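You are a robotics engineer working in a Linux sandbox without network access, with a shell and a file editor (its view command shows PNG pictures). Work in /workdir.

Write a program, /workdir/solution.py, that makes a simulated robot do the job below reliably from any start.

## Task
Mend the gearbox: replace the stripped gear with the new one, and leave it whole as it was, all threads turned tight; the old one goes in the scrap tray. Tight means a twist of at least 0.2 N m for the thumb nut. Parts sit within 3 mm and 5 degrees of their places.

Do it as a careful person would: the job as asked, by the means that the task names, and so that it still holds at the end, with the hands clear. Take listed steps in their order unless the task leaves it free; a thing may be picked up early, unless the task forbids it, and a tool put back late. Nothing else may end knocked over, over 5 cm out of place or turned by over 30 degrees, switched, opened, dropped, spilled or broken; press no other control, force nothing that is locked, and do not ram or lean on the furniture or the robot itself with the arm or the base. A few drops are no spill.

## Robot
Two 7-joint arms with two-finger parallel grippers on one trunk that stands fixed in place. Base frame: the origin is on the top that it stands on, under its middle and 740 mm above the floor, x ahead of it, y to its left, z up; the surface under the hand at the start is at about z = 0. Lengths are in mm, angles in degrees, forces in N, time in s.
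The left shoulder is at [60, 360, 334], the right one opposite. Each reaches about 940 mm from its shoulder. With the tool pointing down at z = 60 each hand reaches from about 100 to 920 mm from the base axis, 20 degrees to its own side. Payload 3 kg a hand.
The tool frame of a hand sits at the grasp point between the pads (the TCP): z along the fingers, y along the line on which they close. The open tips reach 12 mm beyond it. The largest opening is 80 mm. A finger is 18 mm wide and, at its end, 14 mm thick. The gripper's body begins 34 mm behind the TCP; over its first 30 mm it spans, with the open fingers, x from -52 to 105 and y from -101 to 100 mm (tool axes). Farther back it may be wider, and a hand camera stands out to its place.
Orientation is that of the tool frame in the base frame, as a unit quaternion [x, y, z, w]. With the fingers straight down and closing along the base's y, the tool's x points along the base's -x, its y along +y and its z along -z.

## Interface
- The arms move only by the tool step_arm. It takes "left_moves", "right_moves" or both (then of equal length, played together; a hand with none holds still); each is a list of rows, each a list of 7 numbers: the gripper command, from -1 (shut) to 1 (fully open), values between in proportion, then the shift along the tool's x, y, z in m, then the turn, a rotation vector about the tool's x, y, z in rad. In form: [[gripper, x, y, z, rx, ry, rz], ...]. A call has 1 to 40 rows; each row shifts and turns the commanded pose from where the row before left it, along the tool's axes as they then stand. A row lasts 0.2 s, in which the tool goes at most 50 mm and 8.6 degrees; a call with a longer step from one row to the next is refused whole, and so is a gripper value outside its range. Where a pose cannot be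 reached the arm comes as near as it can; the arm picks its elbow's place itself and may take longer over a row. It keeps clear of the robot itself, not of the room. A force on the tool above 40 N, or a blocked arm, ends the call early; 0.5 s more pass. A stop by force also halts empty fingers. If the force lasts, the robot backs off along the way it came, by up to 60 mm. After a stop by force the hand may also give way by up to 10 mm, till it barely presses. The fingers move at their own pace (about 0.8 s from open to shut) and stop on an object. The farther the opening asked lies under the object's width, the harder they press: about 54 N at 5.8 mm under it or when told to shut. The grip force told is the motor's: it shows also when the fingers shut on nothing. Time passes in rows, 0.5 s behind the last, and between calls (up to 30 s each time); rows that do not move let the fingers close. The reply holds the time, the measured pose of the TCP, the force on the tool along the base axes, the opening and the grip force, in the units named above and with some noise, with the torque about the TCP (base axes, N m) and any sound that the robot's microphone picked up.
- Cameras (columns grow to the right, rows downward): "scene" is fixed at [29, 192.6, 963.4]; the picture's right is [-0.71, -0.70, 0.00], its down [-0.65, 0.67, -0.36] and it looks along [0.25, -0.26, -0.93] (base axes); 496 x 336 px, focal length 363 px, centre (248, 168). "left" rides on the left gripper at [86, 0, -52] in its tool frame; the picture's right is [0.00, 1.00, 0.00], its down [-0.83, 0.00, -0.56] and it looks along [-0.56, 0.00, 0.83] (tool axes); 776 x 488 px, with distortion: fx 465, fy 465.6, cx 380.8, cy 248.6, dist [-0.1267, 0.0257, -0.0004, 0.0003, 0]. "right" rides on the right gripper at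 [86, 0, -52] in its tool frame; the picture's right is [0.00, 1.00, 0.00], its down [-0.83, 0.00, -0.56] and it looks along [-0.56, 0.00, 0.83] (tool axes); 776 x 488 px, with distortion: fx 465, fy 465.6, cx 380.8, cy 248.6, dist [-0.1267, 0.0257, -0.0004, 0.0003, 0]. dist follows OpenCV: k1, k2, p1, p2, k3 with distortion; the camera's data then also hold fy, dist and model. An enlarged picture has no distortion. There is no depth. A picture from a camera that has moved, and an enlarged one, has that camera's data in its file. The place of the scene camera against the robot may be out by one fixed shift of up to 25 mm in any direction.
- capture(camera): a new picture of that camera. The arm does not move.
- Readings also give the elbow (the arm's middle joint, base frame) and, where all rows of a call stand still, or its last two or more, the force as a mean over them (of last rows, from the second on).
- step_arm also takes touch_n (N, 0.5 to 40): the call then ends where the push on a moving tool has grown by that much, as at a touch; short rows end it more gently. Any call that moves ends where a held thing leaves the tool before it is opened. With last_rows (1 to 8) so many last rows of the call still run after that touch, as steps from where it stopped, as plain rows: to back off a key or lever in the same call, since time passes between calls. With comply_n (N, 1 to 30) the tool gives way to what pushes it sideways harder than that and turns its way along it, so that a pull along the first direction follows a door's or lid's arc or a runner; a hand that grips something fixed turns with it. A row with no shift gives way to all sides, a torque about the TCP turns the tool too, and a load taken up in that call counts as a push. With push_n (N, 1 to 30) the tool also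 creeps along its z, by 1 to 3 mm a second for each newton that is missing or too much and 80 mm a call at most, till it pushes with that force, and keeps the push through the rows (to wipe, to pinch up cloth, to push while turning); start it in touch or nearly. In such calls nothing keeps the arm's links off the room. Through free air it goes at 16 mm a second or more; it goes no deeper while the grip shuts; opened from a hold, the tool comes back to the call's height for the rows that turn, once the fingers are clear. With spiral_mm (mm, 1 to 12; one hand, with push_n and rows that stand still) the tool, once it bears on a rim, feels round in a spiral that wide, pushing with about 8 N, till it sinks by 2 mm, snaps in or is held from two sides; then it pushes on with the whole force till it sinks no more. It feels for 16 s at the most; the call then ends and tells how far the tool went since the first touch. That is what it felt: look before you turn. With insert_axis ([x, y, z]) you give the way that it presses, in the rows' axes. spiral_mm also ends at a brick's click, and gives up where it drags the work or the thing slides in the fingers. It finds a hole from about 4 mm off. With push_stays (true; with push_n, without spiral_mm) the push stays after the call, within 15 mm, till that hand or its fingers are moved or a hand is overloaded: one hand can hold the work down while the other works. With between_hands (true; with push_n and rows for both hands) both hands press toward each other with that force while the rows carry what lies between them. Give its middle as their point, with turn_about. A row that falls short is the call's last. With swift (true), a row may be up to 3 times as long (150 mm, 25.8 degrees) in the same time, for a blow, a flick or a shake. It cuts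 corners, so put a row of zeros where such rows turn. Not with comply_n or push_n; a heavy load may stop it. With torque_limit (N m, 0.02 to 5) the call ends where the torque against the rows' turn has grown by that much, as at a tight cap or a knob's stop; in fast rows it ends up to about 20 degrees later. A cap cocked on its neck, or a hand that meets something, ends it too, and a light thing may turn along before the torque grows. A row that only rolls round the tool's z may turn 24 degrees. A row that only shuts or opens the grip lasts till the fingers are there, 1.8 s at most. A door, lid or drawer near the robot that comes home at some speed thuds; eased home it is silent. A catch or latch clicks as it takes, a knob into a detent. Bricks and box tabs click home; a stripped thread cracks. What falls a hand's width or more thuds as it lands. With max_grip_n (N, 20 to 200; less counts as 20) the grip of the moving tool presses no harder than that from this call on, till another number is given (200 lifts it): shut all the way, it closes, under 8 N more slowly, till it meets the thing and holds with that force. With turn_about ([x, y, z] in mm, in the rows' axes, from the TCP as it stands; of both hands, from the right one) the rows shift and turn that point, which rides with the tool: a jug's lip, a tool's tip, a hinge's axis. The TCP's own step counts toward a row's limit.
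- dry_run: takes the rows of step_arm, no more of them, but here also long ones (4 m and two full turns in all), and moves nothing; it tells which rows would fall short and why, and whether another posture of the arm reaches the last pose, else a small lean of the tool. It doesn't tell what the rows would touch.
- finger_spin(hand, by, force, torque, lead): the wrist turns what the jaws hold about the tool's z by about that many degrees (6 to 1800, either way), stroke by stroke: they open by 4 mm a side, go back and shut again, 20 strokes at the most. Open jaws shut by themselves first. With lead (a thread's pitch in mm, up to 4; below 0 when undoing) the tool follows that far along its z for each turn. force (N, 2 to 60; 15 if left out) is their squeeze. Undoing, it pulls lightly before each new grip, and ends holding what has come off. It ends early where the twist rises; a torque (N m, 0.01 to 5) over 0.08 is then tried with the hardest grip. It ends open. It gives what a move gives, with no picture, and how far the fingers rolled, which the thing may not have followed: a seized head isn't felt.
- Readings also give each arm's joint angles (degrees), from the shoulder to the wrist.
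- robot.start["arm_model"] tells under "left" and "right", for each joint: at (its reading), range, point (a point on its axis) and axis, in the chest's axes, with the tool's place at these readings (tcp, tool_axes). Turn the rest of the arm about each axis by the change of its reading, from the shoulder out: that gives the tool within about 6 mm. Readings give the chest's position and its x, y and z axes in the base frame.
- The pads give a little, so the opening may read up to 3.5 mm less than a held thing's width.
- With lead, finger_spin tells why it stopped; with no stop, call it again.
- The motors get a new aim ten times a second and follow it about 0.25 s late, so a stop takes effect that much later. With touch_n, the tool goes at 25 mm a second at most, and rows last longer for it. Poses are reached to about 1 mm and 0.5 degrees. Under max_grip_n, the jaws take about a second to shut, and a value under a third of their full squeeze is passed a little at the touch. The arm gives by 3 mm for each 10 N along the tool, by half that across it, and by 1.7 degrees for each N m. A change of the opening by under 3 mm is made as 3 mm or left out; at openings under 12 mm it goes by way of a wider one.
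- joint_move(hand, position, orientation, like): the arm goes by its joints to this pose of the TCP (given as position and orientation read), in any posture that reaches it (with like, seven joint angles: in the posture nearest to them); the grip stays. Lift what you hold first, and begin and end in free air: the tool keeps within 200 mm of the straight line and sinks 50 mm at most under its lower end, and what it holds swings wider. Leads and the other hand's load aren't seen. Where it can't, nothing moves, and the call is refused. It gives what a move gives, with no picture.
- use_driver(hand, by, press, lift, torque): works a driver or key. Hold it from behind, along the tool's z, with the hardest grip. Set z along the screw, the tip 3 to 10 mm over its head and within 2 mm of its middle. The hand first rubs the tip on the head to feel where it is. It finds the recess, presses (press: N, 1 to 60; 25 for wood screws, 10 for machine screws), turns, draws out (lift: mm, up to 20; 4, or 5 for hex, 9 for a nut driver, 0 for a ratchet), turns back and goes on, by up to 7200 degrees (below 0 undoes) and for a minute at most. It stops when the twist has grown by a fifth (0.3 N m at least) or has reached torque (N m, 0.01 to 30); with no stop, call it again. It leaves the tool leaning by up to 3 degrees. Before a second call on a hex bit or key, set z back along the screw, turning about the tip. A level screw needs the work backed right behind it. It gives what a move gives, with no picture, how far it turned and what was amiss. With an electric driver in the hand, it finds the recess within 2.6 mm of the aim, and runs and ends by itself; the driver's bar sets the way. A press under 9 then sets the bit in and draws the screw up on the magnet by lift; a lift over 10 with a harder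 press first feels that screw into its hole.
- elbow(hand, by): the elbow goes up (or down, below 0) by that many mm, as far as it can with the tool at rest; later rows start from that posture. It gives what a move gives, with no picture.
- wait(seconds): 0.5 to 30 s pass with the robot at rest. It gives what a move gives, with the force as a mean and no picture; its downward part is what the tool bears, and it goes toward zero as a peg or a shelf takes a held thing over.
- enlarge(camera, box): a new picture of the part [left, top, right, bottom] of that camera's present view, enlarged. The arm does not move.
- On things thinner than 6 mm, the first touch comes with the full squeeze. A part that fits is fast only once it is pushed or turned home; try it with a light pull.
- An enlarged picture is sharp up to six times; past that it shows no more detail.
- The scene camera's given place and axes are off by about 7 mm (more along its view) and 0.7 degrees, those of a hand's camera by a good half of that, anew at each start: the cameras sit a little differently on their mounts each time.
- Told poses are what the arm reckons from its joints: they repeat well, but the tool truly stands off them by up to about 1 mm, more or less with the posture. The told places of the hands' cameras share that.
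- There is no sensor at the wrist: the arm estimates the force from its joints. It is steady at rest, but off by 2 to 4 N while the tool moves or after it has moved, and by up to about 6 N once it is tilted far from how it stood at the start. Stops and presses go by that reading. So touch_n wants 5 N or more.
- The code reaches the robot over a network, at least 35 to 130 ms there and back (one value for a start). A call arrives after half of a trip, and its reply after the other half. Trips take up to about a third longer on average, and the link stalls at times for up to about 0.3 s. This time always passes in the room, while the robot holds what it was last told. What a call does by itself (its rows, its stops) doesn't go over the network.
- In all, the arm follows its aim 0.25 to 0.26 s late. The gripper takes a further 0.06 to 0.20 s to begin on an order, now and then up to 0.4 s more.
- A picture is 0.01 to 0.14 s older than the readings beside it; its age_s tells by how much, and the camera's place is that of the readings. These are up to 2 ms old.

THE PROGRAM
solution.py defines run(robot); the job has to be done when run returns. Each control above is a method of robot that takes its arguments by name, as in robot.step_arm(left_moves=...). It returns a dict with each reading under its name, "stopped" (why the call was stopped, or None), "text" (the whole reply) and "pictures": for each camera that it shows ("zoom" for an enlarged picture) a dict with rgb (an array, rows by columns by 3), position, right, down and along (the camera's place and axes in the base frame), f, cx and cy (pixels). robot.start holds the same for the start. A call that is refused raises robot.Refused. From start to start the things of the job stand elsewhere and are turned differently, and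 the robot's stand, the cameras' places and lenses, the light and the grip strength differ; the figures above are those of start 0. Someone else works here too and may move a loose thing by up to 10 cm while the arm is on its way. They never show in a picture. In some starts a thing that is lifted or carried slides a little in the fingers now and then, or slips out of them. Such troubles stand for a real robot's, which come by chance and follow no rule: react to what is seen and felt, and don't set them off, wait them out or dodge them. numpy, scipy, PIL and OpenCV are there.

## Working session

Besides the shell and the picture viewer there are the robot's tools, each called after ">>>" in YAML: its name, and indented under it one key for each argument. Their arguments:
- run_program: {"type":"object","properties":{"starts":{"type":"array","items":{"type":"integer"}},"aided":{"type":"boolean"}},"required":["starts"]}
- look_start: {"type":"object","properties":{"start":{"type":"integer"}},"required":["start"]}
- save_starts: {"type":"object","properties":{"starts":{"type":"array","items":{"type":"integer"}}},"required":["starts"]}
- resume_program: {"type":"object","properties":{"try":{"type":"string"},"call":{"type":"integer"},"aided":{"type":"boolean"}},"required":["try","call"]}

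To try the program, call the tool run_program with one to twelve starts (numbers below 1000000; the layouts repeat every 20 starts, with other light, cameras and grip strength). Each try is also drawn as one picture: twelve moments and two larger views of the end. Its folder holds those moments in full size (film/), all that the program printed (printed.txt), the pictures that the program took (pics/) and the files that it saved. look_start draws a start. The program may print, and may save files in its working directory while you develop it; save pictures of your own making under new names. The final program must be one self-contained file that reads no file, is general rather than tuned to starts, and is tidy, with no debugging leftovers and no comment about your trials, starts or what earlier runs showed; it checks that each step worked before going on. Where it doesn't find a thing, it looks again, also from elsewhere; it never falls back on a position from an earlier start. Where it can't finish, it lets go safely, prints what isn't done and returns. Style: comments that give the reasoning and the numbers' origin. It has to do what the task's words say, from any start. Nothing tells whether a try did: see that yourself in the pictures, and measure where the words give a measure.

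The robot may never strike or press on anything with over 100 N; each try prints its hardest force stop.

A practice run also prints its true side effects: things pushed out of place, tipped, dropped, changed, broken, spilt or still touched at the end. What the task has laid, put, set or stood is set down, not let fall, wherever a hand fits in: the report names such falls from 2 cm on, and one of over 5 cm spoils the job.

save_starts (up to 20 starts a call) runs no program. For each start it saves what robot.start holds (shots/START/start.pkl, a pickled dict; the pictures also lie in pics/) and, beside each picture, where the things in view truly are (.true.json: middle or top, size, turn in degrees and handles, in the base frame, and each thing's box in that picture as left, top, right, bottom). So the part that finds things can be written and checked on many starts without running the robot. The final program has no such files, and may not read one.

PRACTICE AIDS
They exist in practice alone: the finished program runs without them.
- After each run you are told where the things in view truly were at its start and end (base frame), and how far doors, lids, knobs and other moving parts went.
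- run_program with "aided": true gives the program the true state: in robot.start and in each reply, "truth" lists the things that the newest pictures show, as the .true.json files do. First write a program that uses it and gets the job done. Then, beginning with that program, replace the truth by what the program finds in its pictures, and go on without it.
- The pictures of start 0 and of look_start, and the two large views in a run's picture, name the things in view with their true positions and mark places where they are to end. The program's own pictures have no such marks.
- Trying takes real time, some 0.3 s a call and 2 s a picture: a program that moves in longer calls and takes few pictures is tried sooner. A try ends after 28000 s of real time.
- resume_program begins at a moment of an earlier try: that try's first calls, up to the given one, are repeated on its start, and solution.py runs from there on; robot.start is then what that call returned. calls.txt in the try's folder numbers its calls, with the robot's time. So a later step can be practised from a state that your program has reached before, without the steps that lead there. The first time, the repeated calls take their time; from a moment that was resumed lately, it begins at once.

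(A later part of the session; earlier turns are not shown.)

```bash
cd /workdir/dev && cat arm.py
```

```text
# ---------------------------------------------------------------- the arms

class Trouble(Exception):
    """A step went wrong in a way that looking again and repeating it may mend."""


FLIP = np.diag([-1.0, 1, -1, 1])  # a hand's pose here is its tool frame with z up: level when pointing down


def lean(pose):
    """Split a pose's rotation into the least turn that tips the vertical onto its z, and a yaw before it."""
    swing = unit(np.cross([0, 0, 1], pose[:3, 2])) * tilt(pose)
    return swing, heading(frame(turn=-swing) @ pose)


def leaning(position, swing, yaw):
    return frame(position, swing) @ level(0, 0, 0, yaw)


class Arm:
    def __init__(self, robot, side):
        self.robot, self.side = robot, side
        self.sign = 1 if side == 'left' else -1
        self.shoulder = np.array([60.0, 360.0 * self.sign])
        self.read(robot.start)
        self.opening = self.width
        self.mount = inverse(self.pose) @ View(robot.start['pictures'][side]).told
        self.calibrated = False

    def read(self, reply):
        tool = np.eye(4)
        tool[:3, :3] = Rotation.from_quat(reply[self.side + '_orientation']).as_matrix()
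        tool[:3, 3] = reply[self.side + '_position']
        self.pose, self.width = tool @ FLIP, reply[self.side + '_width']
        self.force = np.array(reply[self.side + '_ft_force'])
        self.elbow, self.joints = np.array(reply[self.side + '_elbow']), np.array(reply[self.side + '_joint angles'])

    def distance(self, point):
        return np.linalg.norm(np.asarray(point)[..., :2] - self.shoulder, axis=-1)

    def easy_yaw(self, point):
        """The yaw at which the last joint stands in the middle of its range (-209 to 119 degrees)."""
        d = np.asarray(point)[..., :2] - self.shoulder
        return np.degrees(np.arctan2(d[..., 1], d[..., 0])) - 45 * self.sign

    def row(self, shift=(0, 0, 0), turn=(0, 0, 0)):
        flip = np.diag(FLIP)[:3]
        return [min(self.opening / 40 - 1, 1.0), *(flip * shift / 1000).tolist(), *np.radians(flip * turn).tolist()]

    def play(self, rows, **options):
        """Run rows; returns why they were stopped, or None."""
        for first in range(0, len(rows), 40):
            reply = self.robot.step_arm(**{self.side + '_moves': rows[first:first + 40]}, **options)
            self.read(reply)
            if reply['stopped']:
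                return reply['stopped']

    def way(self, start, goal, step):
        """Poses along a straight line, bent out where it would pass too near the shoulder. The yaw
        takes the way that keeps the last joint off its stops."""
        ends = []
        for pose in (start, goal):
            swing, yaw = lean(pose)
            easy = self.easy_yaw(pose[:3, 3])
            ends.append(np.r_[pose[:3, 3], swing, easy + wrap(yaw - easy)])
        nearest = min(self.distance(ends[0]), self.distance(ends[1]), 360)
        ways = ends[0] + np.linspace(0, 1, 200)[:, None] * (ends[1] - ends[0])
        outward = unit(ways[:, :2] - self.shoulder)
        ways[:, :2] = self.shoulder + outward * np.maximum(self.distance(ways), nearest)[:, None]
        d = np.diff(ways, axis=0)
        turn = np.hypot(np.linalg.norm(d[:, 3:6], axis=1), d[:, 6]) / 7.8  # a row turns by 8.6 degrees at most
        cost = np.r_[0, np.cumsum(np.maximum(np.linalg.norm(d[:, :3], axis=1) / step, turn) + 1e-6)]
        shares = np.linspace(0, cost[-1], 2 + int(cost[-1]))[1:]
        return [leaning(w[:3], w[3:6], w[6]) for w in np.array([np.interp(shares, cost, c) for c in ways.T]).T]

    def rows_to(self, *goals, step=40.0):
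        """Reckoned from the measured pose, so that each move makes up for the last one's error."""
        poses = [self.pose]
        for goal in goals:
            poses += self.way(poses[-1], goal, step)
        return [self.row(*np.split(numbers(inverse(a) @ b), 2)) for a, b in zip(poses, poses[1:])]

    def rows_rolling(self, angle, rise=0.0, step=22.0):
        count = int(abs(angle) / step) + 1
        return [self.row((0, 0, rise / count), (0, 0, angle / count))] * count

    def move(self, *goals, step=40.0, **options):
        return self.play(self.rows_to(*goals, step=step), **options)

    def grip(self, opening, **options):
        self.opening = opening
        return self.play([self.row()], **options)

    def finger(self, sign):
        """Corners of one finger in the hand's frame: it widens outward from its tip."""
        return np.array([(x, sign * (self.width / 2 + out), z) for x in (-9.5, 9)
                         for out, z in ((0, -12), (14.5, -12), (20, 13), (0, 34), (42, 34))])

    def look(self):
        view = View(self.robot.capture(camera=self.side)['pictures'][self.side])
        view.hand, view.pose = self.pose, self.pose @ self.mount
        return view.without([apply(self.pose, self.finger(sign)) for sign in (-1, 1)], 3 if self.calibrated else 40)
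```

```bash
cd /workdir/dev && cat see.py
```

```text
# ---------------------------------------------------------------- the things of the job
# Sizes were measured in enlarged pictures. The box's frame: origin on the table under its middle,
# x along the row of shafts toward the green gear. A part's frame: origin in the middle of its underside.

MODULE = 2.5
PLATE_TOP, POST_TOP, SHAFT_TOP, STUD_TOP = 27.6, 60.0, 64.0, 77.0
NUT_SEAT, NUT_LOOSE = 65.0, 71.0  # the thread rises 1 mm a turn; a free nut rests on its start
TRAY_FLOOR = 4.0
STUDS = (-102.0, 102.0)
SHAFTS = (-62.5, -22.5, 17.5, 62.5)
SEEN = 0.5  # share of its edges that a thing must show; a wrong match shows about a third


def wheel(teeth, z0, z1, turn=0.0):
    """A spur wheel, first tooth at `turn`; a flank runs straight from root to pitch circle to tip."""
    r = MODULE * teeth / 2
    flank = np.array([(r - 3.1, 1.7), (r, 1.8), (r + 2.25, 0.7)])
    tooth = np.vstack([flank * [1, -1], flank[::-1]])
    outline = [tooth @ level(0, 0, 0, turn + 360 * k / teeth)[:2, :2].T for k in range(teeth)]
    return Solid(np.vstack(outline), z0, z1, edges='tb', step=2.5)


def bore(radius, z, at=(0, 0)):
    return cylinder(radius, z - 0.1, z, at, 't', flat=True)


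class Thing:
    """`solids` is what a camera sees of it, its main outline first; `blocks` (length, width, z0, z1)
    is the room that it takes up. `local` is its frame on its carrier: the box, a hand or none."""

    def __init__(self, name, solids, blocks, local=None):
        self.name, self.solids, self.blocks = name, solids, blocks
        self.carrier, self.local = None, local
        self.group = [(solids, np.eye(4))]

    @property
    def pose(self):
        return self.local if self.carrier is None else self.carrier.pose @ self.local

    def put(self, pose, carrier=None):
        self.carrier, self.local = carrier, pose if carrier is None else inverse(carrier.pose) @ pose

    def bodies(self):
        return [apply(self.pose, grid((-a / 2, a / 2), (-b / 2, b / 2), (z0, z1))) for a, b, z0, z1 in self.blocks]

    def distance(self, points):
        """How far the nearest of the points (last axis but one) is from it; below 0 inside."""
        local, gaps = apply(inverse(self.pose), points), []
        for a, b, z0, z1 in self.blocks:
            q = np.abs(local - [0, 0, (z0 + z1) / 2]) - [a / 2, b / 2, (z1 - z0) / 2]
            gaps.append(np.linalg.norm(np.maximum(q, 0), axis=-1) + np.minimum(q.max(-1), 0))
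        return np.min(gaps, axis=(0, -1))


class Part(Thing):
    """A part of the gearbox. It slides down a pin at `along`, from the pin's `tip` to its `seat`, and
    looks the same after a turn by `pitch`. It is held at `grip`, where it is `width` wide."""

    def __init__(self, name, solids, size, along, seat, tip, pitch, grip, width):
        super().__init__(name, solids, [(size[0], size[1], 0, size[2])])
        self.along, self.seat, self.tip, self.pitch, self.width = along, seat, tip, pitch, width
        self.grip, self.opening = frame(grip), width + 9
        self.footprint = grid(*(np.linspace(-s / 2, s / 2, 2 + int(s / 15)) for s in size[:2]), [0])
        self.phases = np.arange(0, pitch, 4.0) if 0 < pitch < 360 else [0]


def gear(name, wheels, height, shaft, seat):
    """The fingertips reach 12 mm past the TCP: 3 mm over the hub's top they stay off the teeth."""
    solids = [wheel(*w) for w in wheels] + [cylinder(9, wheels[-1][2], height)]
    size = MODULE * wheels[0][0] + 4.5
    part = Part(name, solids, (size, size, height), SHAFTS[shaft], seat, SHAFT_TOP, 360 / wheels[-1][0],
                (0, 0, height + 3), 18)
    return part


class Bench:
    """Where everything is, and how pictures bring that up to date."""

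    def __init__(self):
        base = ([block(235.7, 90, 0, PLATE_TOP, edges='t', step=3)]
                + [bore(3.25, 28.3, (u, v)) for u in (-108, 0, 108) for v in (-38, 38)]
                + [cylinder(6.9, PLATE_TOP, POST_TOP, (u, 0), step=1.5) for u in STUDS]
                + [cylinder(2, 60, SHAFT_TOP, (u, 0), 't') for u in SHAFTS])
        self.box = Thing('gearbox', base, [(236, 90, 0, 28), (165, 60, 0, 48), (232, 30, 0, 79)])
        self.tray = Thing('scrap tray', [block(130, 130, 0, 28, edges='t', step=4, flat=True)], [(130, 130, 0, 28)])
        self.board = Thing('gear board', [block(100, 110, 0, 9, edges='t', step=4)], [(100, 110, 0, 9), (6, 6, 0, 24)])
        self.leaflet = Thing('leaflet', [block(297, 420, -1, 0, edges='t', step=6)], [(297, 420, -150, 0)])
        stands = [Thing('arm stand', [], [(190, 190, 0, 300)], frame((25, y, 0))) for y in (-360, 360)]
        stands.append(Thing('mast', [], [(100, 100, 0, 900)], np.eye(4)))

        double = [(20, 0, 8, 9), (10, 8, 19)]
        self.red = gear('red gear', [(12, 0, 8)], 30, 0, 29)
        self.old = gear('stripped gear', double, 30, 1, 29)
        self.new = gear('new gear', double, 30, 1, 29)
        self.blue = gear('blue gear', [(22, 0, 8)], 20, 2, 39)
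        self.green = gear('green gear', [(14, 0, 8)], 20, 3, 39)
        plate = [block(232, 30, 0, 5, edges='tb', step=3, flat=True), block(21.7, 11.9, 5, 19, (-2.4, 0), step=1.2)]
        self.cover = Part('cover', plate, (232, 30, 19), 0, POST_TOP, STUD_TOP, 360, (-2.4, 0, 20), 22)
        self.nuts = [Part('thumb nut', [cylinder(12.5, 5.2, 14), bore(3.3, 14)], (25, 25, 14), u, NUT_SEAT, STUD_TOP,
                          0, (0, 0, 15), 24) for u in STUDS]
        self.parts = [self.red, self.old, self.new, self.blue, self.green, self.cover, *self.nuts]
        self.things = [self.box, self.tray, self.board, self.leaflet, *stands, *self.parts]
        for part in self.parts:
            if part is not self.new:
                part.carrier, part.local = self.box, level(part.along, 0, part.seat, 0)
        self.blue.local = self.blue.local @ level(0, 0, 0, self.blue.pitch / 2)

    def on(self, carrier):
        return [part for part in self.parts if part.carrier is carrier and part.local is not None]

    def held(self):
        return [part for part in self.parts if part.carrier not in (None, self.box)]

    def standing(self):
        return [thing for thing in self.things if thing.carrier is None and thing.local is not None]

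    def clearance(self, points, ignore=()):
        return np.min([thing.distance(points) for thing in self.standing() if thing not in ignore], axis=0)

    def box_group(self):
        return self.box.group + [(part.solids, part.local) for part in self.on(self.box)]

    def see_box(self, view, radius=6, depth=0):
        """Find the box near its last known place, and how each part in it sits and is turned."""
        clear = view.behind(self.held())
        poses = nearby(clear, self.box_group(), [self.box.pose @ level(0, 0, 0, a) for a in (-1.5, 0, 1.5)],
                       grid(span(radius, 1.5), span(radius, 1.5), span(depth, 6)))
        share, pose = best_fit(clear, self.box_group(), poses, (9, 9, 9, 3, 3, 3))
        if share < 0.8 * SEEN:
            return False
        self.box.put(pose)
        for part in self.on(self.box):
            self.see_fitted(view, part)
        share, pose = refine(clear, self.box_group(), pose, (9, 9, 9, 3, 3, 3), (4, 3, 2, 1.5))
        self.box.put(pose)
        return share >= SEEN

    def see_fitted(self, view, part):
        """Is the part on its pin? Notes its height there and, for a gear, how it is turned."""
        view = view.behind([other for other in self.on(self.box) + self.held() if other is not part])
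        guesses = [self.box.pose @ level(part.along, 0, part.seat, phase) for phase in part.phases]
        poses = nearby(view, part.group, guesses, grid([0], [0], np.arange(0, 10)), 2)
        share, pose = best_fit(view, part.group, poses, (0.05, 0.05, 2, 0.05, 0.05, 4))
        if share >= SEEN:
            local = inverse(self.box.pose) @ pose
            part.height = local[2, 3] - part.seat
            part.local = level(part.along, 0, part.seat + (part.height if part.height > 2.2 else 0),
                               heading(local) if len(part.phases) > 1 else 0)
        return share >= SEEN

    def see_held(self, view, part):
        """Find how the part sits in the hand: it may have slid or tipped between the pads."""
        tips = [view.hand @ frame(turn=(0, a, 0)) @ part.local for a in (0, -8, 8)]
        shifts = grid(span(7, 1), [0], span(7, 1)) @ view.hand[:3, :3].T
        poses = nearby(view, part.group, [pose @ level(0, 0, 0, a) for pose in tips for a in part.phases], shifts, 3)
        share, pose = best_fit(view, part.group, poses, (2, 2, 1, 2, 2, 4))
        if share >= SEEN:
            part.local = inverse(view.hand) @ self.best_phase(view, part, pose)
        return share >= SEEN

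    def best_phase(self, view, part, pose):
        """A double gear's wheel also fits when the pinion is half a tooth off, so try both."""
        if part in (self.old, self.new):
            return best_fit(view, part.group, [pose, pose @ level(0, 0, 0, part.pitch / 2)], (2,) * 6)[1]
        return pose

    def match_loose(self, view, part, pose, radius):
        """The best fit of a part that lies near this pose: flat, or with one side up on the board's edge."""
        tips = [(0, 0, 0)] + [(16 * np.cos(a), 16 * np.sin(a), 0) for a in np.arange(8) * np.pi / 4]
        if part is self.cover:
            guesses = [pose @ level(0, 0, 0, a) for a in span(4, 1)]
        else:
            guesses = [frame(pose[:3, 3]) @ frame((0, 0, 8), tip) @ level(0, 0, -8, phase)
                       for tip in tips for phase in part.phases]
        poses = nearby(view, part.group, guesses, grid(span(radius, 1.5), span(radius, 1.5)), 4)
        return best_fit(view, part.group, poses, (5, 5, 4, 8, 8, 8))

    def see_loose(self, view, part):
        share, pose = self.match_loose(view, part, part.pose, 12)
        if share >= SEEN:
            part.put(self.best_phase(view, part, pose))
        return share >= SEEN

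    def see_tray(self, view):
        view = view.behind(self.held())
        poses = nearby(view, self.tray.group, [self.tray.pose], grid(span(15, 1.5), span(15, 1.5)))
        share, pose = best_fit(view, self.tray.group, poses, (5, 5, 1, 0.5, 0.5, 3))
        if share >= SEEN:
            self.tray.put(pose)
        return share >= SEEN

    def find(self, view, thing):
        """Search the whole of a view from high up for a thing; what is known to be something else is left out."""
        others = [other for other in self.standing() + self.held() if other not in (thing, self.board, self.tray)]
        view = view.without([body for other in others if other.solids for body in other.bodies()])
        flat, group = (10, 10, 2, 0.5, 0.5, 5), thing.group

        def turned(period, step, attitude=np.eye(4)):
            return [level(0, 0, 0, a) @ attitude for a in span(period / 2, step)]

        if thing is self.box:
            poses = [self.facing(view, pose) for pose in sweep(view, thing.solids[0], turned(180, 4), 7, 3)]
            share, pose = best_fit(view, self.box_group(), poses, flat)
        elif thing is self.tray:
            poses = sweep(view, thing.solids[0], turned(90, 6), 7, 4)
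            share, pose = best_fit(view, group, [p for p in poses if view.colour(p[None, :3, 3])[0] > 0.48], flat)
        elif thing is self.board:
            share, pose = best_fit(view, group, sweep(view, thing.solids[0], turned(180, 8), 7, 3), flat)
        elif thing is self.leaflet:  # an A3 sheet that stands on its long edge and leans back by 27 degrees
            attitudes = turned(60, 2, frame(turn=(0, -63, 0)) @ frame((148.5, 0, 0)))
            share, pose = best_fit(view, group, sweep(view, thing.solids[0], attitudes, 7, 3), (10, 10, 2, 3, 1, 3))
        elif thing is self.cover:
            poses = sweep(view, thing.solids[0], turned(180, 2), 4, 3)
            share, pose = max((self.match_loose(view, thing, p @ level(0, 0, 0, a), 6) for p in poses for a in (0, 180)),
                              key=lambda f: f[0])
        else:
            poses = sweep(view, thing.solids[0], [frame((0, 0, 4))], 3, 4)
            share, pose = max((self.match_loose(view, thing, p, 9) for p in poses), key=lambda f: f[0])
        if share >= SEEN:
            thing.put(pose)
        return share >= SEEN

    def facing(self, view, pose):
        """The plate fits both ways round: tell by the red and the green gear, and by the blue one's side."""
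        def colour(along, aside, z):
            return view.colour(apply(pose, grid(along + span(6, 6), (-aside, aside), [z])))

        lead = ((colour(SHAFTS[0], 11, 37) - colour(SHAFTS[3], 11, 47)) @ [1, -1, 0]
                + (colour(SHAFTS[2], 21, 47) - colour(-SHAFTS[2], 21, 37)) @ [-1, 0, 1])
        return pose if lead > 0 else pose @ level(0, 0, 0, 180)
```

```bash
cd /workdir/dev && cat job.py && cat debug.py
```

```text
# ---------------------------------------------------------------- the job

NEAR, FAR = 365.0, 790.0  # distances from the shoulder between which an arm works well, pointing down
LOOK = 60.0  # from this far over its grip, the hand's camera has a part near the middle of its picture
CARRY_N, SPIN_N, TIGHTEN_N = 40, 25, 60  # at 25 N the pads slip on a seated nut before it can be overdone
TOUCH_N = 6  # just over the force estimate's error
TIGHT = 0.4  # N m: twice what is asked, since the estimate is off by up to 0.15
# The hand's underside and the outline higher up: a rail along y, and the camera's bracket toward -x.
BODY = np.vstack([grid(span(52, 26), span(101, 25), [34]), grid((-105, -80), span(45, 22), [34]),
                  grid((-52, 52), span(101, 50), (70, 110)), grid([-110], span(45, 45), (70, 110))])
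# Places to look from. The hand stays under 420 mm: the wrist must keep clear of the shelf over the table.
STATIONS = [leaning(position, (0, pitch, 0), 0) for position, pitch in (
    ((350, 0, 410), 30), ((350, 0, 380), 12), ((380, -200, 300), 34), ((380, 200, 300), 34), ((330, 0, 300), 42))]


def raised(pose, by):
    return frame((0, 0, by)) @ pose


def hand_points(opening):
    fingers = grid((-9, 9), (-1, 1), (-12, 0, 13))
    fingers[:, 1] *= opening / 2 + 17 + 0.22 * fingers[:, 2]
    return np.vstack([BODY, fingers])


def at_poses(poses, points):
    poses = np.asarray(poses)
    return points @ poses[:, :3, :3].transpose(0, 2, 1) + poses[:, None, :3, 3]


class Job:
    def __init__(self, robot):
        self.arms = [Arm(robot, 'left'), Arm(robot, 'right')]
        self.arm = self.arms[0]  # the one at work; the other is parked
        self.bench = Bench()

    # ------------------------------------------------------------ getting about

    def load(self):
        return next(iter(self.bench.on(self.arm)), None)

    def check(self, stop):
        """After a move through free air: nothing was met, and what was held is still held."""
        part = self.load()
        if part and self.arm.width < part.width - 5:
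            part.put(None)
            raise Trouble(f'the {part.name} slipped out of the fingers')
        if stop:
            raise Trouble(stop)

    def travel(self, goal):
        """Up, across and down, as low as leaves 10 mm of room: what falls then falls least."""
        arm, part = self.arm, self.load()
        points = hand_points(arm.opening)
        if part:
            points = np.vstack([points, apply(part.local, part.footprint)])
        options = []
        for height in np.arange(90, 320, 12):
            ends = [raised(pose, max(height - pose[2, 3], 0)) for pose in (arm.pose, goal)]
            room = self.bench.clearance(at_poses(arm.way(*ends, 20), points)).min()
            options.append((min(room, 10), -height, ends))
            if room >= 10:
                break
        self.check(arm.move(*max(options, key=lambda o: o[:2])[2], goal, step=30 if part else 40))

    def shift(self, goal, step=10):
        self.check(self.arm.move(goal, step=step))

    def gate(self, arm):
        return level(350, 220 * arm.sign, 370, 0)

    def park(self, arm):
        """High up on its own side: over the other arm's wrist, and short of the shelf and the walls."""
        clear = raised(arm.pose, max((310 if arm.pose[0, 3] > 450 else 250) - arm.pose[2, 3], 0))
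        self.check(arm.move(clear, self.gate(arm), level(300, 330 * arm.sign, 620, 0)))

    def use(self, arm):
        if arm is not self.arm:
            self.park(self.arm)
            self.arm = arm
            self.check(arm.move(self.gate(arm)))
        if not arm.calibrated:
            self.calibrate()

    def reach(self, arm, points):
        """By how much the worst of the points lies within the arm's good range."""
        d = arm.distance(points)
        return np.minimum(d - NEAR, FAR - d).min(-1)

    def arm_for(self, *points):
        """The arm at work if it suits these points, else the one that suits them best."""
        return max(self.arms, key=lambda arm: min(self.reach(arm, points), 0) + 0.1 * (arm is self.arm))

    def ease(self, poses, opening, ignore):
        """How well the hand fits at each pose: its room in mm, of which 20 are plenty, less for a bent wrist."""
        poses = np.asarray(poses)
        bend = np.abs(wrap(np.degrees(np.arctan2(poses[:, 1, 0], poses[:, 0, 0])) - self.arm.easy_yaw(poses[:, :3, 3])))
        room = self.bench.clearance(at_poses(poses, hand_points(opening)), ignore)
        return np.minimum(room, 20) - 0.02 * bend - 0.5 * np.maximum(bend - 115, 0)

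    def over_box(self, poses, part):
        """Of these poses of the hand at the box the best; across the box, the camera sees most of it."""
        box = self.bench.box
        across = [abs(pose[:3, 1] @ box.pose[:3, 0]) for pose in poses]
        return int(np.argmax(self.ease(poses, part.opening, [box]) + 5 * np.array(across)))

    # ------------------------------------------------------------ looking

    def search(self, *things):
        """Look from one place after another until all the things are found; returns those that are not."""
        missing = list(things)
        for station in STATIONS:
            if missing:
                self.travel(station) if self.bench.box.pose is not None else self.shift(station, 40)
                view = self.arm.look()
                missing = [thing for thing in missing if not self.bench.find(view, thing)]
        return missing

    def lost(self, thing):
        """A thing is not where it was. Find it, then begin the step again."""
        if self.search(thing):
            raise Trouble(f'the {thing.name} is nowhere to be seen')
        raise Trouble(f'the {thing.name} had moved')

    def look_at_box(self):
        view = self.arm.look()
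        if not self.bench.see_box(view):
            self.lost(self.bench.box)
        return view

    def calibrate(self):
        """The camera sits up to 10 mm off its told place. Seen from four sides, the box must come out
        at one place, flat on the table: that tells the camera's true place on the hand."""
        arm, box = self.arm, self.bench.box
        start = level(*box.pose[:2, 3], 0, heading(box.pose))
        aim = apply(start, (0, 0, 50))
        away = np.r_[unit(aim[:2] - arm.shoulder), 0]
        outward = np.cross([0, 0, 1], away) * np.clip((520 - arm.distance(aim)) / 10, -10, 20)  # eases the reach
        sights = []
        for aside, yaw in [(0, -100), (12, -30), (-12, 40), (0, 110)][::-arm.sign]:
            self.travel(leaning(aim, outward + aside * away, arm.easy_yaw(aim) + yaw) @ frame((0, 0, 130)))
            view = arm.look()
            box.put(start)
            if not self.bench.see_box(view, 16, 6):
                self.lost(box)
            sights.append((view.pose, inverse(view.pose) @ box.pose))

        def misses(x):  # in standard deviations of the arm's own error
            true = frame(x[6:9]) @ start @ frame(turn=x[9:])
            return np.concatenate([numbers(inverse(true) @ told @ frame(x[:3], x[3:6]) @ seen)
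                                   / [0.4, 0.4, 0.5, 0.3, 0.3, 0.2] for told, seen in sights])

        likely = np.array([5, 5, 5, 0.5, 0.5, 0.5, 20, 20, 1, 0.4, 0.4, 5])
        x = least_squares(lambda x: np.r_[misses(x), x / likely], np.zeros(12), loss='soft_l1').x
        box.put(frame(x[6:9]) @ start @ frame(turn=x[9:]))
        if np.abs(misses(x)).max() > 6:
            raise Trouble('the views of the gearbox disagree')
        arm.mount, arm.calibrated = arm.mount @ frame(x[:3], x[3:6]), True

    def survey(self):
        bench = self.bench
        self.park(self.arms[1])
        self.shift(raised(self.arm.pose, max(310 - self.arm.pose[2, 3], 0)), 40)
        if self.search(bench.box, bench.leaflet).count(bench.box):
            raise Trouble('the gearbox is nowhere to be seen')
        self.use(self.arm)
        missing = self.search(bench.tray, bench.board, bench.new, bench.leaflet)
        if bench.tray in missing or bench.new in missing:
            raise Trouble('not found: ' + ', '.join(thing.name for thing in missing))

    # ------------------------------------------------------------ taking and setting down

    def grasp_for(self, part):
        """The best pose of the hand on a part. The cover's handle is taken by its ends."""
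        bench = self.bench
        yaws = (-90, 90) if part is bench.cover else np.arange(0, 360, 10)
        grips = [part.grip @ level(0, 0, 0, yaw) for yaw in yaws]
        poses = [part.pose @ grip for grip in grips]
        if part.carrier is bench.box:
            return poses[self.over_box(poses, part)]
        ease = self.ease(poses, part.opening, [part])
        if part is bench.cover:  # the same grip has to do at the box too
            ease = np.minimum(ease, self.ease([raised(bench.box.pose, part.seat) @ g for g in grips], 0, [bench.box]))
        return poses[int(np.argmax(ease))]

    def come_over(self, part):
        """Bring the open hand over a part and look at it; returns the pose in which to grip it."""
        bench, arm = self.bench, self.arm
        arm.opening = part.opening
        for _ in range(3):
            self.travel(self.grasp_for(part) @ frame((0, 0, LOOK)))
            if part.carrier is bench.box:
                seen = bench.see_fitted(self.look_at_box(), part)
            else:
                seen = bench.see_loose(arm.look(), part)
            if not seen:
                self.lost(part)
            hold = part.pose @ part.grip
            yaw = heading(inverse(hold) @ arm.pose)
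            goal = hold @ level(0, 0, 0, 90 * np.sign(yaw) if part is bench.cover else yaw)
            if np.linalg.norm(numbers(inverse(goal @ frame((0, 0, LOOK))) @ arm.pose)) < 8:
                break
        return goal

    def reach_down(self, goal):
        """Bring the open fingers down round a part, feeling for anything in their way."""
        arm = self.arm
        self.shift(goal @ frame((0, 0, 22)), 20)
        if arm.move(goal, step=4, touch_n=8):
            if (inverse(goal) @ arm.pose)[2, 3] > 3:
                raise Trouble('the fingers met something on their way down')
            self.shift(arm.pose @ frame((0, 0, 1)))

    def pick_up(self, part):
        """Shut the fingers on the part between them, and lift it off its pin or off the table."""
        arm = self.arm
        arm.grip(0, max_grip_n=CARRY_N)
        if not part.width - 4 < arm.width < part.width + 2:
            raise Trouble(f'the fingers missed the {part.name}')
        height = part.tip + 4 - part.pose[2, 3] if part.carrier else 20
        part.put(part.pose, arm)
        part.local[1, 3] -= (part.local @ part.grip)[1, 3]  # the pads have centred it
        self.check(arm.move(raised(arm.pose, height), step=4, touch_n=10))

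    def fetch(self, part, *goals):
        """End with the part in a hand that also reaches the goals. If neither reaches both the part
        and the goals, it changes hands by way of the table."""
        for _ in range(3):
            if self.load() is not part:
                if part.pose is None and self.search(part):
                    raise Trouble(f'the {part.name} is nowhere to be seen')
                place = part.pose[:3, 3]
                both = self.arm_for(place, *goals)
                self.use(both if self.reach(both, [place, *goals]) >= 0 else self.arm_for(place))
                if part in self.bench.nuts and part.carrier:
                    self.unscrew(part)
                else:
                    self.reach_down(self.come_over(part))
                self.pick_up(part)
            if not goals or self.arm_for(*goals) is self.arm:
                return
            self.lay_down(part, self.arms)

    def free_spot(self, part, arms):
        """The hand's pose at the nearest bare spot of the table where part and hand have room."""
        bench = self.bench
        places = grid(np.arange(140, 500, 14), span(330, 14), [0])
        yaws = np.arange(0, 360, 15 if part is bench.cover else 30)
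        poses = np.concatenate([shifted(level(0, 0, 0, yaw), places) for yaw in yaws])
        room = bench.clearance(at_poses(poses, part.footprint))
        reach = np.min([self.reach(arm, poses[:, None, :3, 3]) for arm in arms], axis=0)
        worth = (np.minimum(room, 30) + 0.5 * np.minimum(reach, 20)
                 - 0.03 * np.linalg.norm(poses[:, :2, 3] - part.pose[:2, 3], axis=1))
        best = np.argsort(-worth)[:2500]
        hands = poses[best] @ inverse(part.local)
        return hands[np.argmax(worth[best] + 1.5 * self.ease(hands, part.opening, []))]

    def feel_down(self, goal):
        """Lower the hand to a little under the goal, or until it bears; returns its height over the goal."""
        for force in (TOUCH_N, TOUCH_N + 3):
            stop = self.arm.move(raised(goal, -3), step=2, touch_n=force)
            self.check(None)
            height = self.arm.pose[2, 3] - goal[2, 3]
            if not stop or height < 1.5:
                break
        return height

    def let_go(self, part, carrier=None):
        part.put(part.pose, carrier)
        self.arm.grip(part.opening)

    def set_down(self, part, goal):
        """Set the held part down, the hand ending at the goal, and see that it lies there."""
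        self.travel(raised(goal, 45))
        self.shift(raised(goal, 10), 15)
        if self.feel_down(goal) > 6:
            self.shift(raised(self.arm.pose, 20))
            self.search(*[thing for thing in self.bench.standing() if thing.solids])
            raise Trouble(f'something is in the way of the {part.name}')
        self.let_go(part)
        self.shift(raised(self.arm.pose, LOOK), 20)
        if not self.bench.see_loose(self.arm.look(), part):
            self.lost(part)

    def look_at_load(self, part):
        view = self.arm.look()
        if not self.bench.see_held(view, part):
            print(f'the {part.name} is hard to see in the hand')
        return view

    def lay_down(self, part, arms):
        self.look_at_load(part)
        self.set_down(part, self.free_spot(part, arms))

    def set_aside(self, part):
        self.fetch(part)
        self.lay_down(part, [self.arm])

    def scrap(self, part):
        bench = self.bench
        self.fetch(part, bench.tray.pose[:3, 3])

        def in_tray():
            poses = [level(*bench.tray.pose[:2, 3], TRAY_FLOOR, yaw) @ inverse(part.local) for yaw in range(0, 360, 15)]
            return poses[int(np.argmax(self.ease(poses, part.opening, [bench.tray])))]

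        self.travel(raised(in_tray(), 130))
        if not bench.see_tray(self.look_at_load(part)):
            self.lost(bench.tray)
        self.set_down(part, in_tray())
        if np.abs((inverse(bench.tray.pose) @ part.pose)[:2, 3]).max() > 40:
            raise Trouble(f'the {part.name} is not in the tray')

    # ------------------------------------------------------------ putting parts on their pins

    def phase_for(self, part):
        """How a part must be turned in the box. Wheels of m and n teeth, turned by a and b, mesh where
        m a + n b = 180 (mod 360); the double gear's big wheel is turned half a tooth from its pinion."""
        bench = self.bench
        red, new, green = (heading(inverse(bench.box.pose) @ p.pose) for p in (bench.red, bench.new, bench.green))
        if part is bench.new:  # of the two turns that suit the red gear, the one that lets the blue one in
            return min((-0.6 * red, -0.6 * red + 18), key=lambda a: abs(wrap(10 * a - 14 * green)))
        if part is bench.blue:
            return (180 - 14 * green - wrap(10 * new - 14 * green) / 2) / 22
        return 0.0

    def slide_on(self, part):
        """Bring the held part over its pin by sight, and lower it to its rest there by feel."""
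        bench, arm = self.bench, self.arm
        rest = NUT_LOOSE if part in bench.nuts else part.seat

        def hand_at(z, turn):
            return bench.box.pose @ level(part.along, 0, z, self.phase_for(part) + turn) @ inverse(part.local)

        turns = np.arange(0, 359, part.pitch or 10)
        turn = turns[self.over_box([hand_at(rest, t) for t in turns], part)]
        self.travel(hand_at(part.tip + 12, turn))
        for _ in range(3):
            view = self.look_at_load(part)
            if not bench.see_box(view):
                self.lost(bench.box)
            turn = min(turns, key=lambda t: abs(heading(inverse(arm.pose) @ hand_at(rest, t))))
            error = np.linalg.norm(numbers(inverse(arm.pose) @ hand_at(part.tip + 12, turn)))
            if error < 3:
                break
            self.shift(hand_at(part.tip + 12, turn))
        self.shift(hand_at(part.tip + 3, turn), 4)
        self.shift(hand_at(part.tip + 2, turn))
        goal = hand_at(rest, turn)
        height = self.feel_down(goal)
        if height > part.tip - rest - 2.5:  # it stands on the pin's tip
            arm.play([arm.row()] * 2, push_n=6, spiral_mm=3)
            self.check(None)
            height = arm.pose[2, 3] - goal[2, 3]
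        for share in (0.25, -0.5, 0.75, -1):  # tooth on tooth: try to either side
            if 1.5 < height < 11 and len(part.phases) > 1:
                self.shift(raised(arm.pose, 2))
                self.shift(arm.pose @ level(0, 0, 0, share * 15))
                height = self.feel_down(raised(arm.pose, goal[2, 3] - arm.pose[2, 3]))
        if height > 1.5:
            arm.move(raised(arm.pose, part.tip + 5 - rest - height), step=4, touch_n=10)
            raise Trouble(f'the {part.name} stopped {height:.0f} mm over its place')

    def refit(self, part):
        """Put a gear or the cover in its place, and see that it sits there."""
        bench, arm = self.bench, self.arm
        if part.carrier is not bench.box or part.local[2, 3] > part.seat:
            self.fetch(part, apply(bench.box.pose, (part.along, 0, 0)))
            self.slide_on(part)
            if part is bench.new:  # turn it, and the red gear with it, till the blue one can mesh on both sides
                new, green = (heading(inverse(bench.box.pose) @ p.pose) for p in (part, bench.green))
                self.shift(self.arm.pose @ level(0, 0, 0, wrap(14 * green - 10 * new) / 10))
            self.let_go(part, bench.box)
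            part.local = level(part.along, 0, part.seat, heading(part.local))
            self.shift(raised(self.arm.pose, LOOK), 20)
        else:
            self.come_over(part)
        if not bench.see_fitted(self.look_at_box(), part):
            self.lost(part)
        if part.local[2, 3] > part.seat:
            raise Trouble(f'the {part.name} sits {part.height:.0f} mm high')

    # ------------------------------------------------------------ the thumb nuts

    def stroke_range(self, nut):
        """The lowest and highest yaw between which the hand can turn freely on a nut: 240 degrees at most."""
        place = (nut.pose @ nut.grip)[:3, 3]
        yaws = self.arm.easy_yaw(place) + span(120, 10)
        poses = [level(*place, yaw) for yaw in yaws]
        room = self.bench.clearance(at_poses(poses, hand_points(nut.opening)), [self.bench.box])
        pairs = [(a, b) for a in range(len(yaws)) for b in range(a + 4, len(yaws))]
        a, b = max(pairs, key=lambda p: (min(room[p[0]:p[1] + 1].min(), 6), p[1] - p[0]))
        return yaws[a], yaws[b]

    def stroke(self, nut, yaw, angle, force, step=22.0, **options):
        """Open, go to this yaw, shut and turn the nut, following its thread. Returns why it was stopped."""
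        arm = self.arm
        place = (nut.pose @ nut.grip)[:3, 3]
        easy = arm.easy_yaw(place)
        arm.opening = nut.opening
        self.check(arm.play([arm.row()] + arm.rows_rolling(yaw - easy - wrap(heading(arm.pose) - easy))))
        rows = arm.rows_to(level(*place, yaw))
        rise = np.clip(nut.local[2, 3] + angle / 360, NUT_SEAT, NUT_LOOSE) - nut.local[2, 3]
        arm.opening = 0
        stop = arm.play(rows + [arm.row()] + arm.rows_rolling(angle, rise, step), max_grip_n=force, **options)
        if not nut.width - 3 < arm.width < nut.width + 2:
            raise Trouble('the fingers missed the thumb nut')
        nut.local = raised(nut.local, rise)
        return stop

    def spin(self, nut, turns, force=SPIN_N):
        """Turn a nut by at least so many turns (over 0 undoes it); the pads slip by some 4 per cent."""
        low, high = self.stroke_range(nut)
        count = int(abs(turns) * 360 / 0.96 / (high - low)) + 1
        angle = turns * 360 / 0.96 / count
        for _ in range(count):
            self.check(self.stroke(nut, (low + high - angle) / 2, angle, force))

    def unscrew(self, nut):
        """Break the nut loose with a firm grip, then spin it off its thread with half a turn to spare."""
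        self.reach_down(self.come_over(nut))
        self.spin(nut, 0.2, TIGHTEN_N)
        self.spin(nut, NUT_LOOSE - nut.local[2, 3] + 0.9)

    def screw_on(self, nut):
        bench = self.bench
        stud = apply(bench.box.pose, (nut.along, 0, 0))
        if nut.carrier is not bench.box:
            self.fetch(nut, stud)
            self.slide_on(nut)
            self.let_go(nut, bench.box)
            nut.local = level(nut.along, 0, NUT_LOOSE, 0)
        else:
            self.use(self.arm_for(stud))
            self.reach_down(self.come_over(nut))
        self.spin(nut, NUT_SEAT - nut.local[2, 3] - 0.5)
        # Slow strokes with a firm grip: the nut is tight once two in a row end at the torque.
        low, high = self.stroke_range(nut)
        stops = 0
        for _ in range(10):
            stop = self.stroke(nut, (low + high) / 2 + 20, -40, TIGHTEN_N, 3.0, torque_limit=TIGHT)
            stops = stops + 1 if stop and 'torque' in stop else 0
            if stops == 2:
                break
        self.arm.grip(nut.opening)
        self.shift(raised(self.arm.pose, LOOK), 20)
        if not bench.see_fitted(self.look_at_box(), nut):
            self.lost(nut)
        if stops < 2 or nut.local[2, 3] > nut.seat:
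            raise Trouble('the thumb nut is not tight yet')

    # ------------------------------------------------------------ the whole

    def back_off(self):
        """Open empty fingers a little, and rise."""
        arm = self.arm
        part = self.load()
        if part and arm.width < part.width - 5:
            part.put(None)
        if not self.load():
            arm.grip(max(arm.width + 6, 27) if arm.opening == 0 else arm.opening)
        if arm.pose[2, 3] < 140:
            arm.move(raised(arm.pose, 140 - arm.pose[2, 3]), step=10)

    def attempt(self, step, *parts):
        for tries_left in range(7, -1, -1):
            try:
                return step(*parts)
            except Trouble as trouble:
                print(f'{trouble}; trying again' if tries_left else trouble)
                self.back_off()
                if not tries_left:
                    raise

    def nuts_in_turn(self):
        """First the nut that the arm at work reaches better."""
        return sorted(self.bench.nuts, key=lambda n: -self.reach(self.arm, [apply(self.bench.box.pose, (n.along, 0, 0))]))

    def mend(self):
        bench = self.bench
        self.attempt(self.survey)
        for part in (*self.nuts_in_turn(), bench.cover, bench.blue):
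            self.attempt(self.set_aside, part)
        self.attempt(self.scrap, bench.old)
        for part in (bench.new, bench.blue, bench.cover):
            self.attempt(self.refit, part)
        for nut in self.nuts_in_turn():
            self.attempt(self.screw_on, nut)
        self.park(self.arm)


def run(robot):
    job = Job(robot)
    try:
        job.mend()
    except Trouble:
        print('not done')


# ================= dev only
import pickle as _pk, time as _tm, traceback as _tb
np.set_printoptions(suppress=True,precision=2,linewidth=220)
_D=dict(n=0,t=0,truth=[],calls=0,last=None)
_print=print
def log(*a):
    with open('log.txt','a') as f: _print(f"[{_D['calls']} {_D['t']:.0f}s]",*a,file=f)
def print(*a): log('PRINT',*a); _print(*[str(x)[:70] for x in a])
_read=Arm.read
def _r(self,reply):
    _read(self,reply); _D['t']=reply['time_s']
    for l in reply.get('text','').split('\n'):
        if 'out of reach' in l or 'sound' in l or 'heard' in l or 'micro' in l: log('TEXT',l[:200])
Arm.read=_r
_play=Arm.play
def _p(self,rows,**o):
    _D['calls']+=(len(rows)+39)//40; s=_play(self,rows,**o)
    log(f'   {self.side[0]} n={len(rows)}',o or '',self.pose[:3,3].round(1),f'yaw {heading(self.pose):.1f} tilt {tilt(self.pose):.1f} w {self.width} F',self.force,'j',self.joints.round().astype(int),('STOP '+s[:110]) if s else ''); return s
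Arm.play=_p
class _Rob:
    def __init__(s,r): s.r=r; s.start=r.start; s.Refused=r.Refused
    def capture(s,**k):
        r=s.r.capture(**k); _D['calls']+=1; _D['truth']=r.get('truth') or []; _D['pic']=r['pictures'][k['camera']]; return r
    def __getattr__(s,n): return getattr(s.r,n)
_look=Arm.look
def _l(self):
    v=_look(self); _D['n']+=1; log('LOOK',_D['n'])
    b=_D['job'].bench
    _pk.dump(dict(pic={k:x for k,x in _D['pic'].items() if k!='rgb'},side=self.side,pose=self.pose,mount=self.mount,width=self.width,calibrated=self.calibrated,truth=_D['truth'],
        state=[(t.name,'box' if t.carrier is b.box else 'hand' if t.carrier else None,None if t.local is None else t.local.copy()) for t in b.things]),open(f"v{_D['n']:03}.pkl",'wb'))
    cv2.imwrite(f"v{_D['n']:03}.png",v.rgb[:,:,::-1]); return v
Arm.look=_l
_NAME={'gearbox':'gearbox base','cover':'clear cover','scrap tray':'scrap','leaflet':'gearbox leaflet'}
def _err(t):
    if t.local is None: return ''
    c=[x for x in _D['truth'] if x['name']==_NAME.get(t.name,t.name)]
    p=apply(t.pose,(0,0,{'gearbox':38.5,'scrap tray':4,'gear board':12,'leaflet':0}.get(t.name,t.blocks[0][3]/2)))
    if not c: return f'at {p.round(1)} tilt {tilt(t.pose):.1f}'
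    x=min(c,key=lambda x:np.linalg.norm(p-x.get('centre',x.get('top'))))
    return f"at {p.round(0)} err {(p-x.get('centre',x.get('top'))).round(1)} yaw {wrap(heading(t.pose)-x['yaw'],getattr(t,'pitch',360) or 1e-3):.1f} tilt {tilt(t.pose):.1f}/{x.get('tilt')}"
_bf=best_fit
def best_fit(*a):
    r=_bf(*a); _D['sh'].append(round(float(r[0]),2)); return r
def _wrap_see(name):
    f=getattr(Bench,name)
    def g(self,view,*a):
        outer=_D.get('sh'); _D['sh']=[]; t0=_tm.process_time(); r=f(self,view,*a)
        t=a[0] if a and isinstance(a[0],Thing) else self.tray if name=='see_tray' else self.box
        if outer is None: log(' ',name,t.name,bool(r),_D['sh'],_err(t),f'h {t.height:.1f}' if name=='see_fitted' and hasattr(t,'height') else '',numbers(t.local).round(1) if name=='see_held' else '',f'{_tm.process_time()-t0:.1f}s')
        else: outer.append(t.name[:3]+str(_D['sh'][:1]))
        _D['sh']=outer; return r
    setattr(Bench,name,g)
for _n in [n for n in vars(Bench) if n.startswith('see_') or n=='find']: _wrap_see(_n)
def _wrap_step(name):
    f=getattr(Job,name)
    def g(self,*a,**k):
        log(name.upper(),*[x.name for x in a if isinstance(x,Thing)]); r=f(self,*a,**k)
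        if name in('feel_down','stroke_range'): log('  ->',np.round(r,1))
        return r
    setattr(Job,name,g)
for _n in 'survey calibrate search set_aside scrap refit screw_on unscrew slide_on pick_up set_down park feel_down stroke_range'.split(): _wrap_step(_n)
_init=Job.__init__
def _i(self,robot): _init(self,robot); _D['job']=self
Job.__init__=_i
_run=run
def run(robot):
    try: _run(_Rob(robot))
    except Exception: log(_tb.format_exc()); _print(_tb.format_exc()[-300:])
    log('END')
```

```bash
cd /workdir; cat dev/off.py; cat dev/m.py; ls; ls dev
```

```text
"""offline: rebuild a Bench and View from a saved look"""
import sys,pickle,glob,cv2,numpy as np
sys.path.insert(0,'/workdir/dev')
import lib
from lib import *
np.set_printoptions(suppress=True,precision=2,linewidth=200)
class FakeArm(Arm):
    def __init__(s,d):
        s.side=d['side']; s.sign=1 if s.side=='left' else -1; s.shoulder=np.array([60.,360*s.sign]); s.pose=d['pose']; s.mount=d['mount']; s.width=d['width']; s.calibrated=d['calibrated']
def load(path):
    d=pickle.load(open(path+'.pkl','rb')); pic=dict(d['pic']); pic['rgb']=cv2.imread(path+'.png')[:,:,::-1]
    arm=FakeArm(d); v=View(pic); v.hand,v.pose=arm.pose,arm.pose@arm.mount
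    v=v.without([apply(arm.pose,arm.finger(s)) for s in(-1,1)],3 if arm.calibrated else 40)
    b=Bench()
    for t,(n,c,l) in zip(b.things,d['state']):
        t.carrier={'box':b.box,'hand':arm,None:None}[c]; t.local=l
    return b,v,arm,d['truth']
def looks(pattern):
    for f in sorted(glob.glob(f'/workdir/runs/{pattern}/v*.pkl')): yield f[:-4]
def state(path): return pickle.load(open(path+'.pkl','rb'))
NAME={'gearbox':'gearbox base','cover':'clear cover','scrap tray':'scrap','leaflet':'gearbox leaflet'}
def true(t,truth,near=None):
    c=[x for x in truth if x['name']==NAME.get(t.name,t.name)]
    if not c: return None
    p=t.pose[:3,3] if near is None else near
    return min(c,key=lambda x:np.linalg.norm(p-x.get('centre',x.get('top'))))
def draw(v,group,pose,im=None,col=(0,255,0),k=1):
    im=cv2.resize(v.rgb[:,:,::-1],None,fx=k,fy=k,interpolation=cv2.INTER_CUBIC) if im is None else im
    r=edges_in_view(v,group,pose)
    for u in v.pixels(apply(pose,r[:,:3])): cv2.circle(im,tuple(np.rint((u+.5)*k-.5).astype(int)),1 if k>1 else 0,col,-1)
    return im
import sys,cv2,numpy as np
d=sys.argv[1]; n=sys.argv[2].split(','); cols=int(sys.argv[3]) if len(sys.argv)>3 else 2; w=int(sys.argv[4]) if len(sys.argv)>4 else 776
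h=int(w*488/776)
ims=[]
for k in n:
    im=cv2.imread(f'{d}/x_{k}.png') 
    if im is None: im=cv2.imread(f'{d}/{k}.png')
    s=min(w/im.shape[1],h/im.shape[0]); im=cv2.resize(im,None,fx=s,fy=s,interpolation=cv2.INTER_AREA)
    c=np.zeros((h,w,3),'uint8'); c[:im.shape[0],:im.shape[1]]=im[:h,:w]
    cv2.putText(c,k,(5,20),0,0.6,(0,255,255),2); ims.append(c)
while len(ims)%cols: ims.append(ims[0]*0)
cv2.imwrite('/workdir/dev/v.png',np.vstack([np.hstack(ims[i:i+cols]) for i in range(0,len(ims),cols)]))
__pycache__
dev
pics
runs
shots
solution.py
start0
arm.py
build.sh
build2.py
build_model.py
core.py
debug.py
ds.py
e1.py
e2.py
he.py
job.py
js.py
kin.py
lib.py
lib0.py
m.py
model.pkl
mont0.png
mont1.png
mount0.pkl
mounts.pkl
off.py
old
old2
see.py
t1.py
t10.py
t11.py
t12.py
t2.py
t3.py
t4.py
t5.py
t6.py
t7.py
t8.py
t9.py
tab.py
v.png
v1.png
x1.py
xhead.py
```

```bash
cd /workdir && ls runs | tail -60; ls runs/021_start1 | head -20; cat shots/0/*scene*.true.json 2>/dev/null | head -c 3500; ls shots/0 shots/0/pics 2>/dev/null; cat dev/x1.py; cat dev/xhead.py
```

```text
005_start0
006_start0
007_start0
008_start0
009_start0
010_start0
011_start0
012_start0
013_start0
014_start0
015_start1
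015_start13
015_start2
015_start6
016_start1
016_start8
017_start0
017_start1
017_start12
017_start13
017_start2
017_start3
017_start4
017_start5
017_start6
017_start7
017_start8
017_start9
018_start12
018_start6
019_start10
019_start11
019_start14
019_start15
019_start16
019_start17
019_start18
019_start19
019_start6
019_start8
020_start0
020_start2
020_start5
021_start1
021_start10
021_start11
021_start12
021_start13
021_start14
021_start3
021_start4
021_start6
021_start7
021_start8
021_start9
022_start3
023_start3
024_start6
025_start5
026_start5
calls.txt
film
film.png
log.txt
pics
printed.txt
solution.py
v001.pkl
v001.png
v002.pkl
v002.png
v003.pkl
v003.png
v004.pkl
v004.png
v005.pkl
v005.png
v006.pkl
v006.png
v007.pkl
shots/0:
pics
start.pkl

shots/0/pics:
000_left.json
000_left.png
000_left.true.json
000_right.json
000_right.png
000_right.true.json
000_scene.json
000_scene.png
000_scene.true.json
def run(robot):
    robot=R(robot); arms=[Arm(robot,'left'),Arm(robot,'right')]; a=min(arms,key=lambda a:a.pose[2,3]); show('0',a)
    P=a.pose[:3,3].copy()
    def nut():
        r=robot.capture(camera=a.side); t=[x for x in r['truth'] if x['name']=='thumb nut']; t=min(t,key=lambda x:np.linalg.norm(x['centre']-P))
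        b=[x['yaw'] for x in r['truth'] if x['name']=='gearbox base']
        return t['yaw'],b
    def go(rows,**o):
        r=robot.step_arm(**{a.side+'_moves':rows},**o); a.read(r); return r
    y0=a.easy_yaw(P)+20
    def series(tag,opening,sign,force,n=7,dy=0):
        a.opening=33; a.play([a.row()]+a.rows_rolling(wrap(y0+dy-sign*6-heading(a.pose)))); a.move(level(*P,y0+dy)); n0=nut()
        a.opening=opening; r=go([a.row()],max_grip_n=force); h0=heading(a.pose); out=[r[a.side+'_wrist_torque'][2]]
        for i in range(n):
            r=go([a.row(turn=(0,0,sign*1.5)),a.row()]); out.append(r[a.side+'_wrist_torque'][2])
        print(tag,'grip',r[a.side+'_grasp_force'],'w',a.width,*out,n0,nut())
    series('free-',33,-1,60); series('free+',33,1,60)
    series('25N',0,-1,25,12); series('60N',0,-1,60,12); series('200N',0,-1,200,12)
    a.grip(33)
    r=robot.finger_spin(hand=a.side,by=60,force=40,torque=0.4,lead=1); a.read(r); print(r['time_s'],r['stopped'],r['text'].split('chest axes')[-1][70:],nut())
    r=robot.finger_spin(hand=a.side,by=60,force=40,torque=0.8,lead=1); a.read(r); print(r['time_s'],r['stopped'],r['text'].split('chest axes')[-1][70:],nut())
    series('undo',0,1,200,12)

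# ---- experiment helpers
np.set_printoptions(suppress=True,precision=1,linewidth=200)
class R:
    def __init__(s,r):
        s.r=r; s.Refused=r.Refused; s.start=dict(r.wait(seconds=0.5)); s.start['pictures']={k:r.capture(camera=k)['pictures'][k] for k in('left','right')}
    def __getattr__(s,n): return getattr(s.r,n)
def show(tag,a,stop=None): print(tag,a.side[0],a.pose[:3,3],f'yaw {heading(a.pose):.1f} tilt {tilt(a.pose):.1f} w {a.width}','j',a.joints.round().astype(int),'el',a.elbow.round().astype(int),(stop or '')[:90])
```

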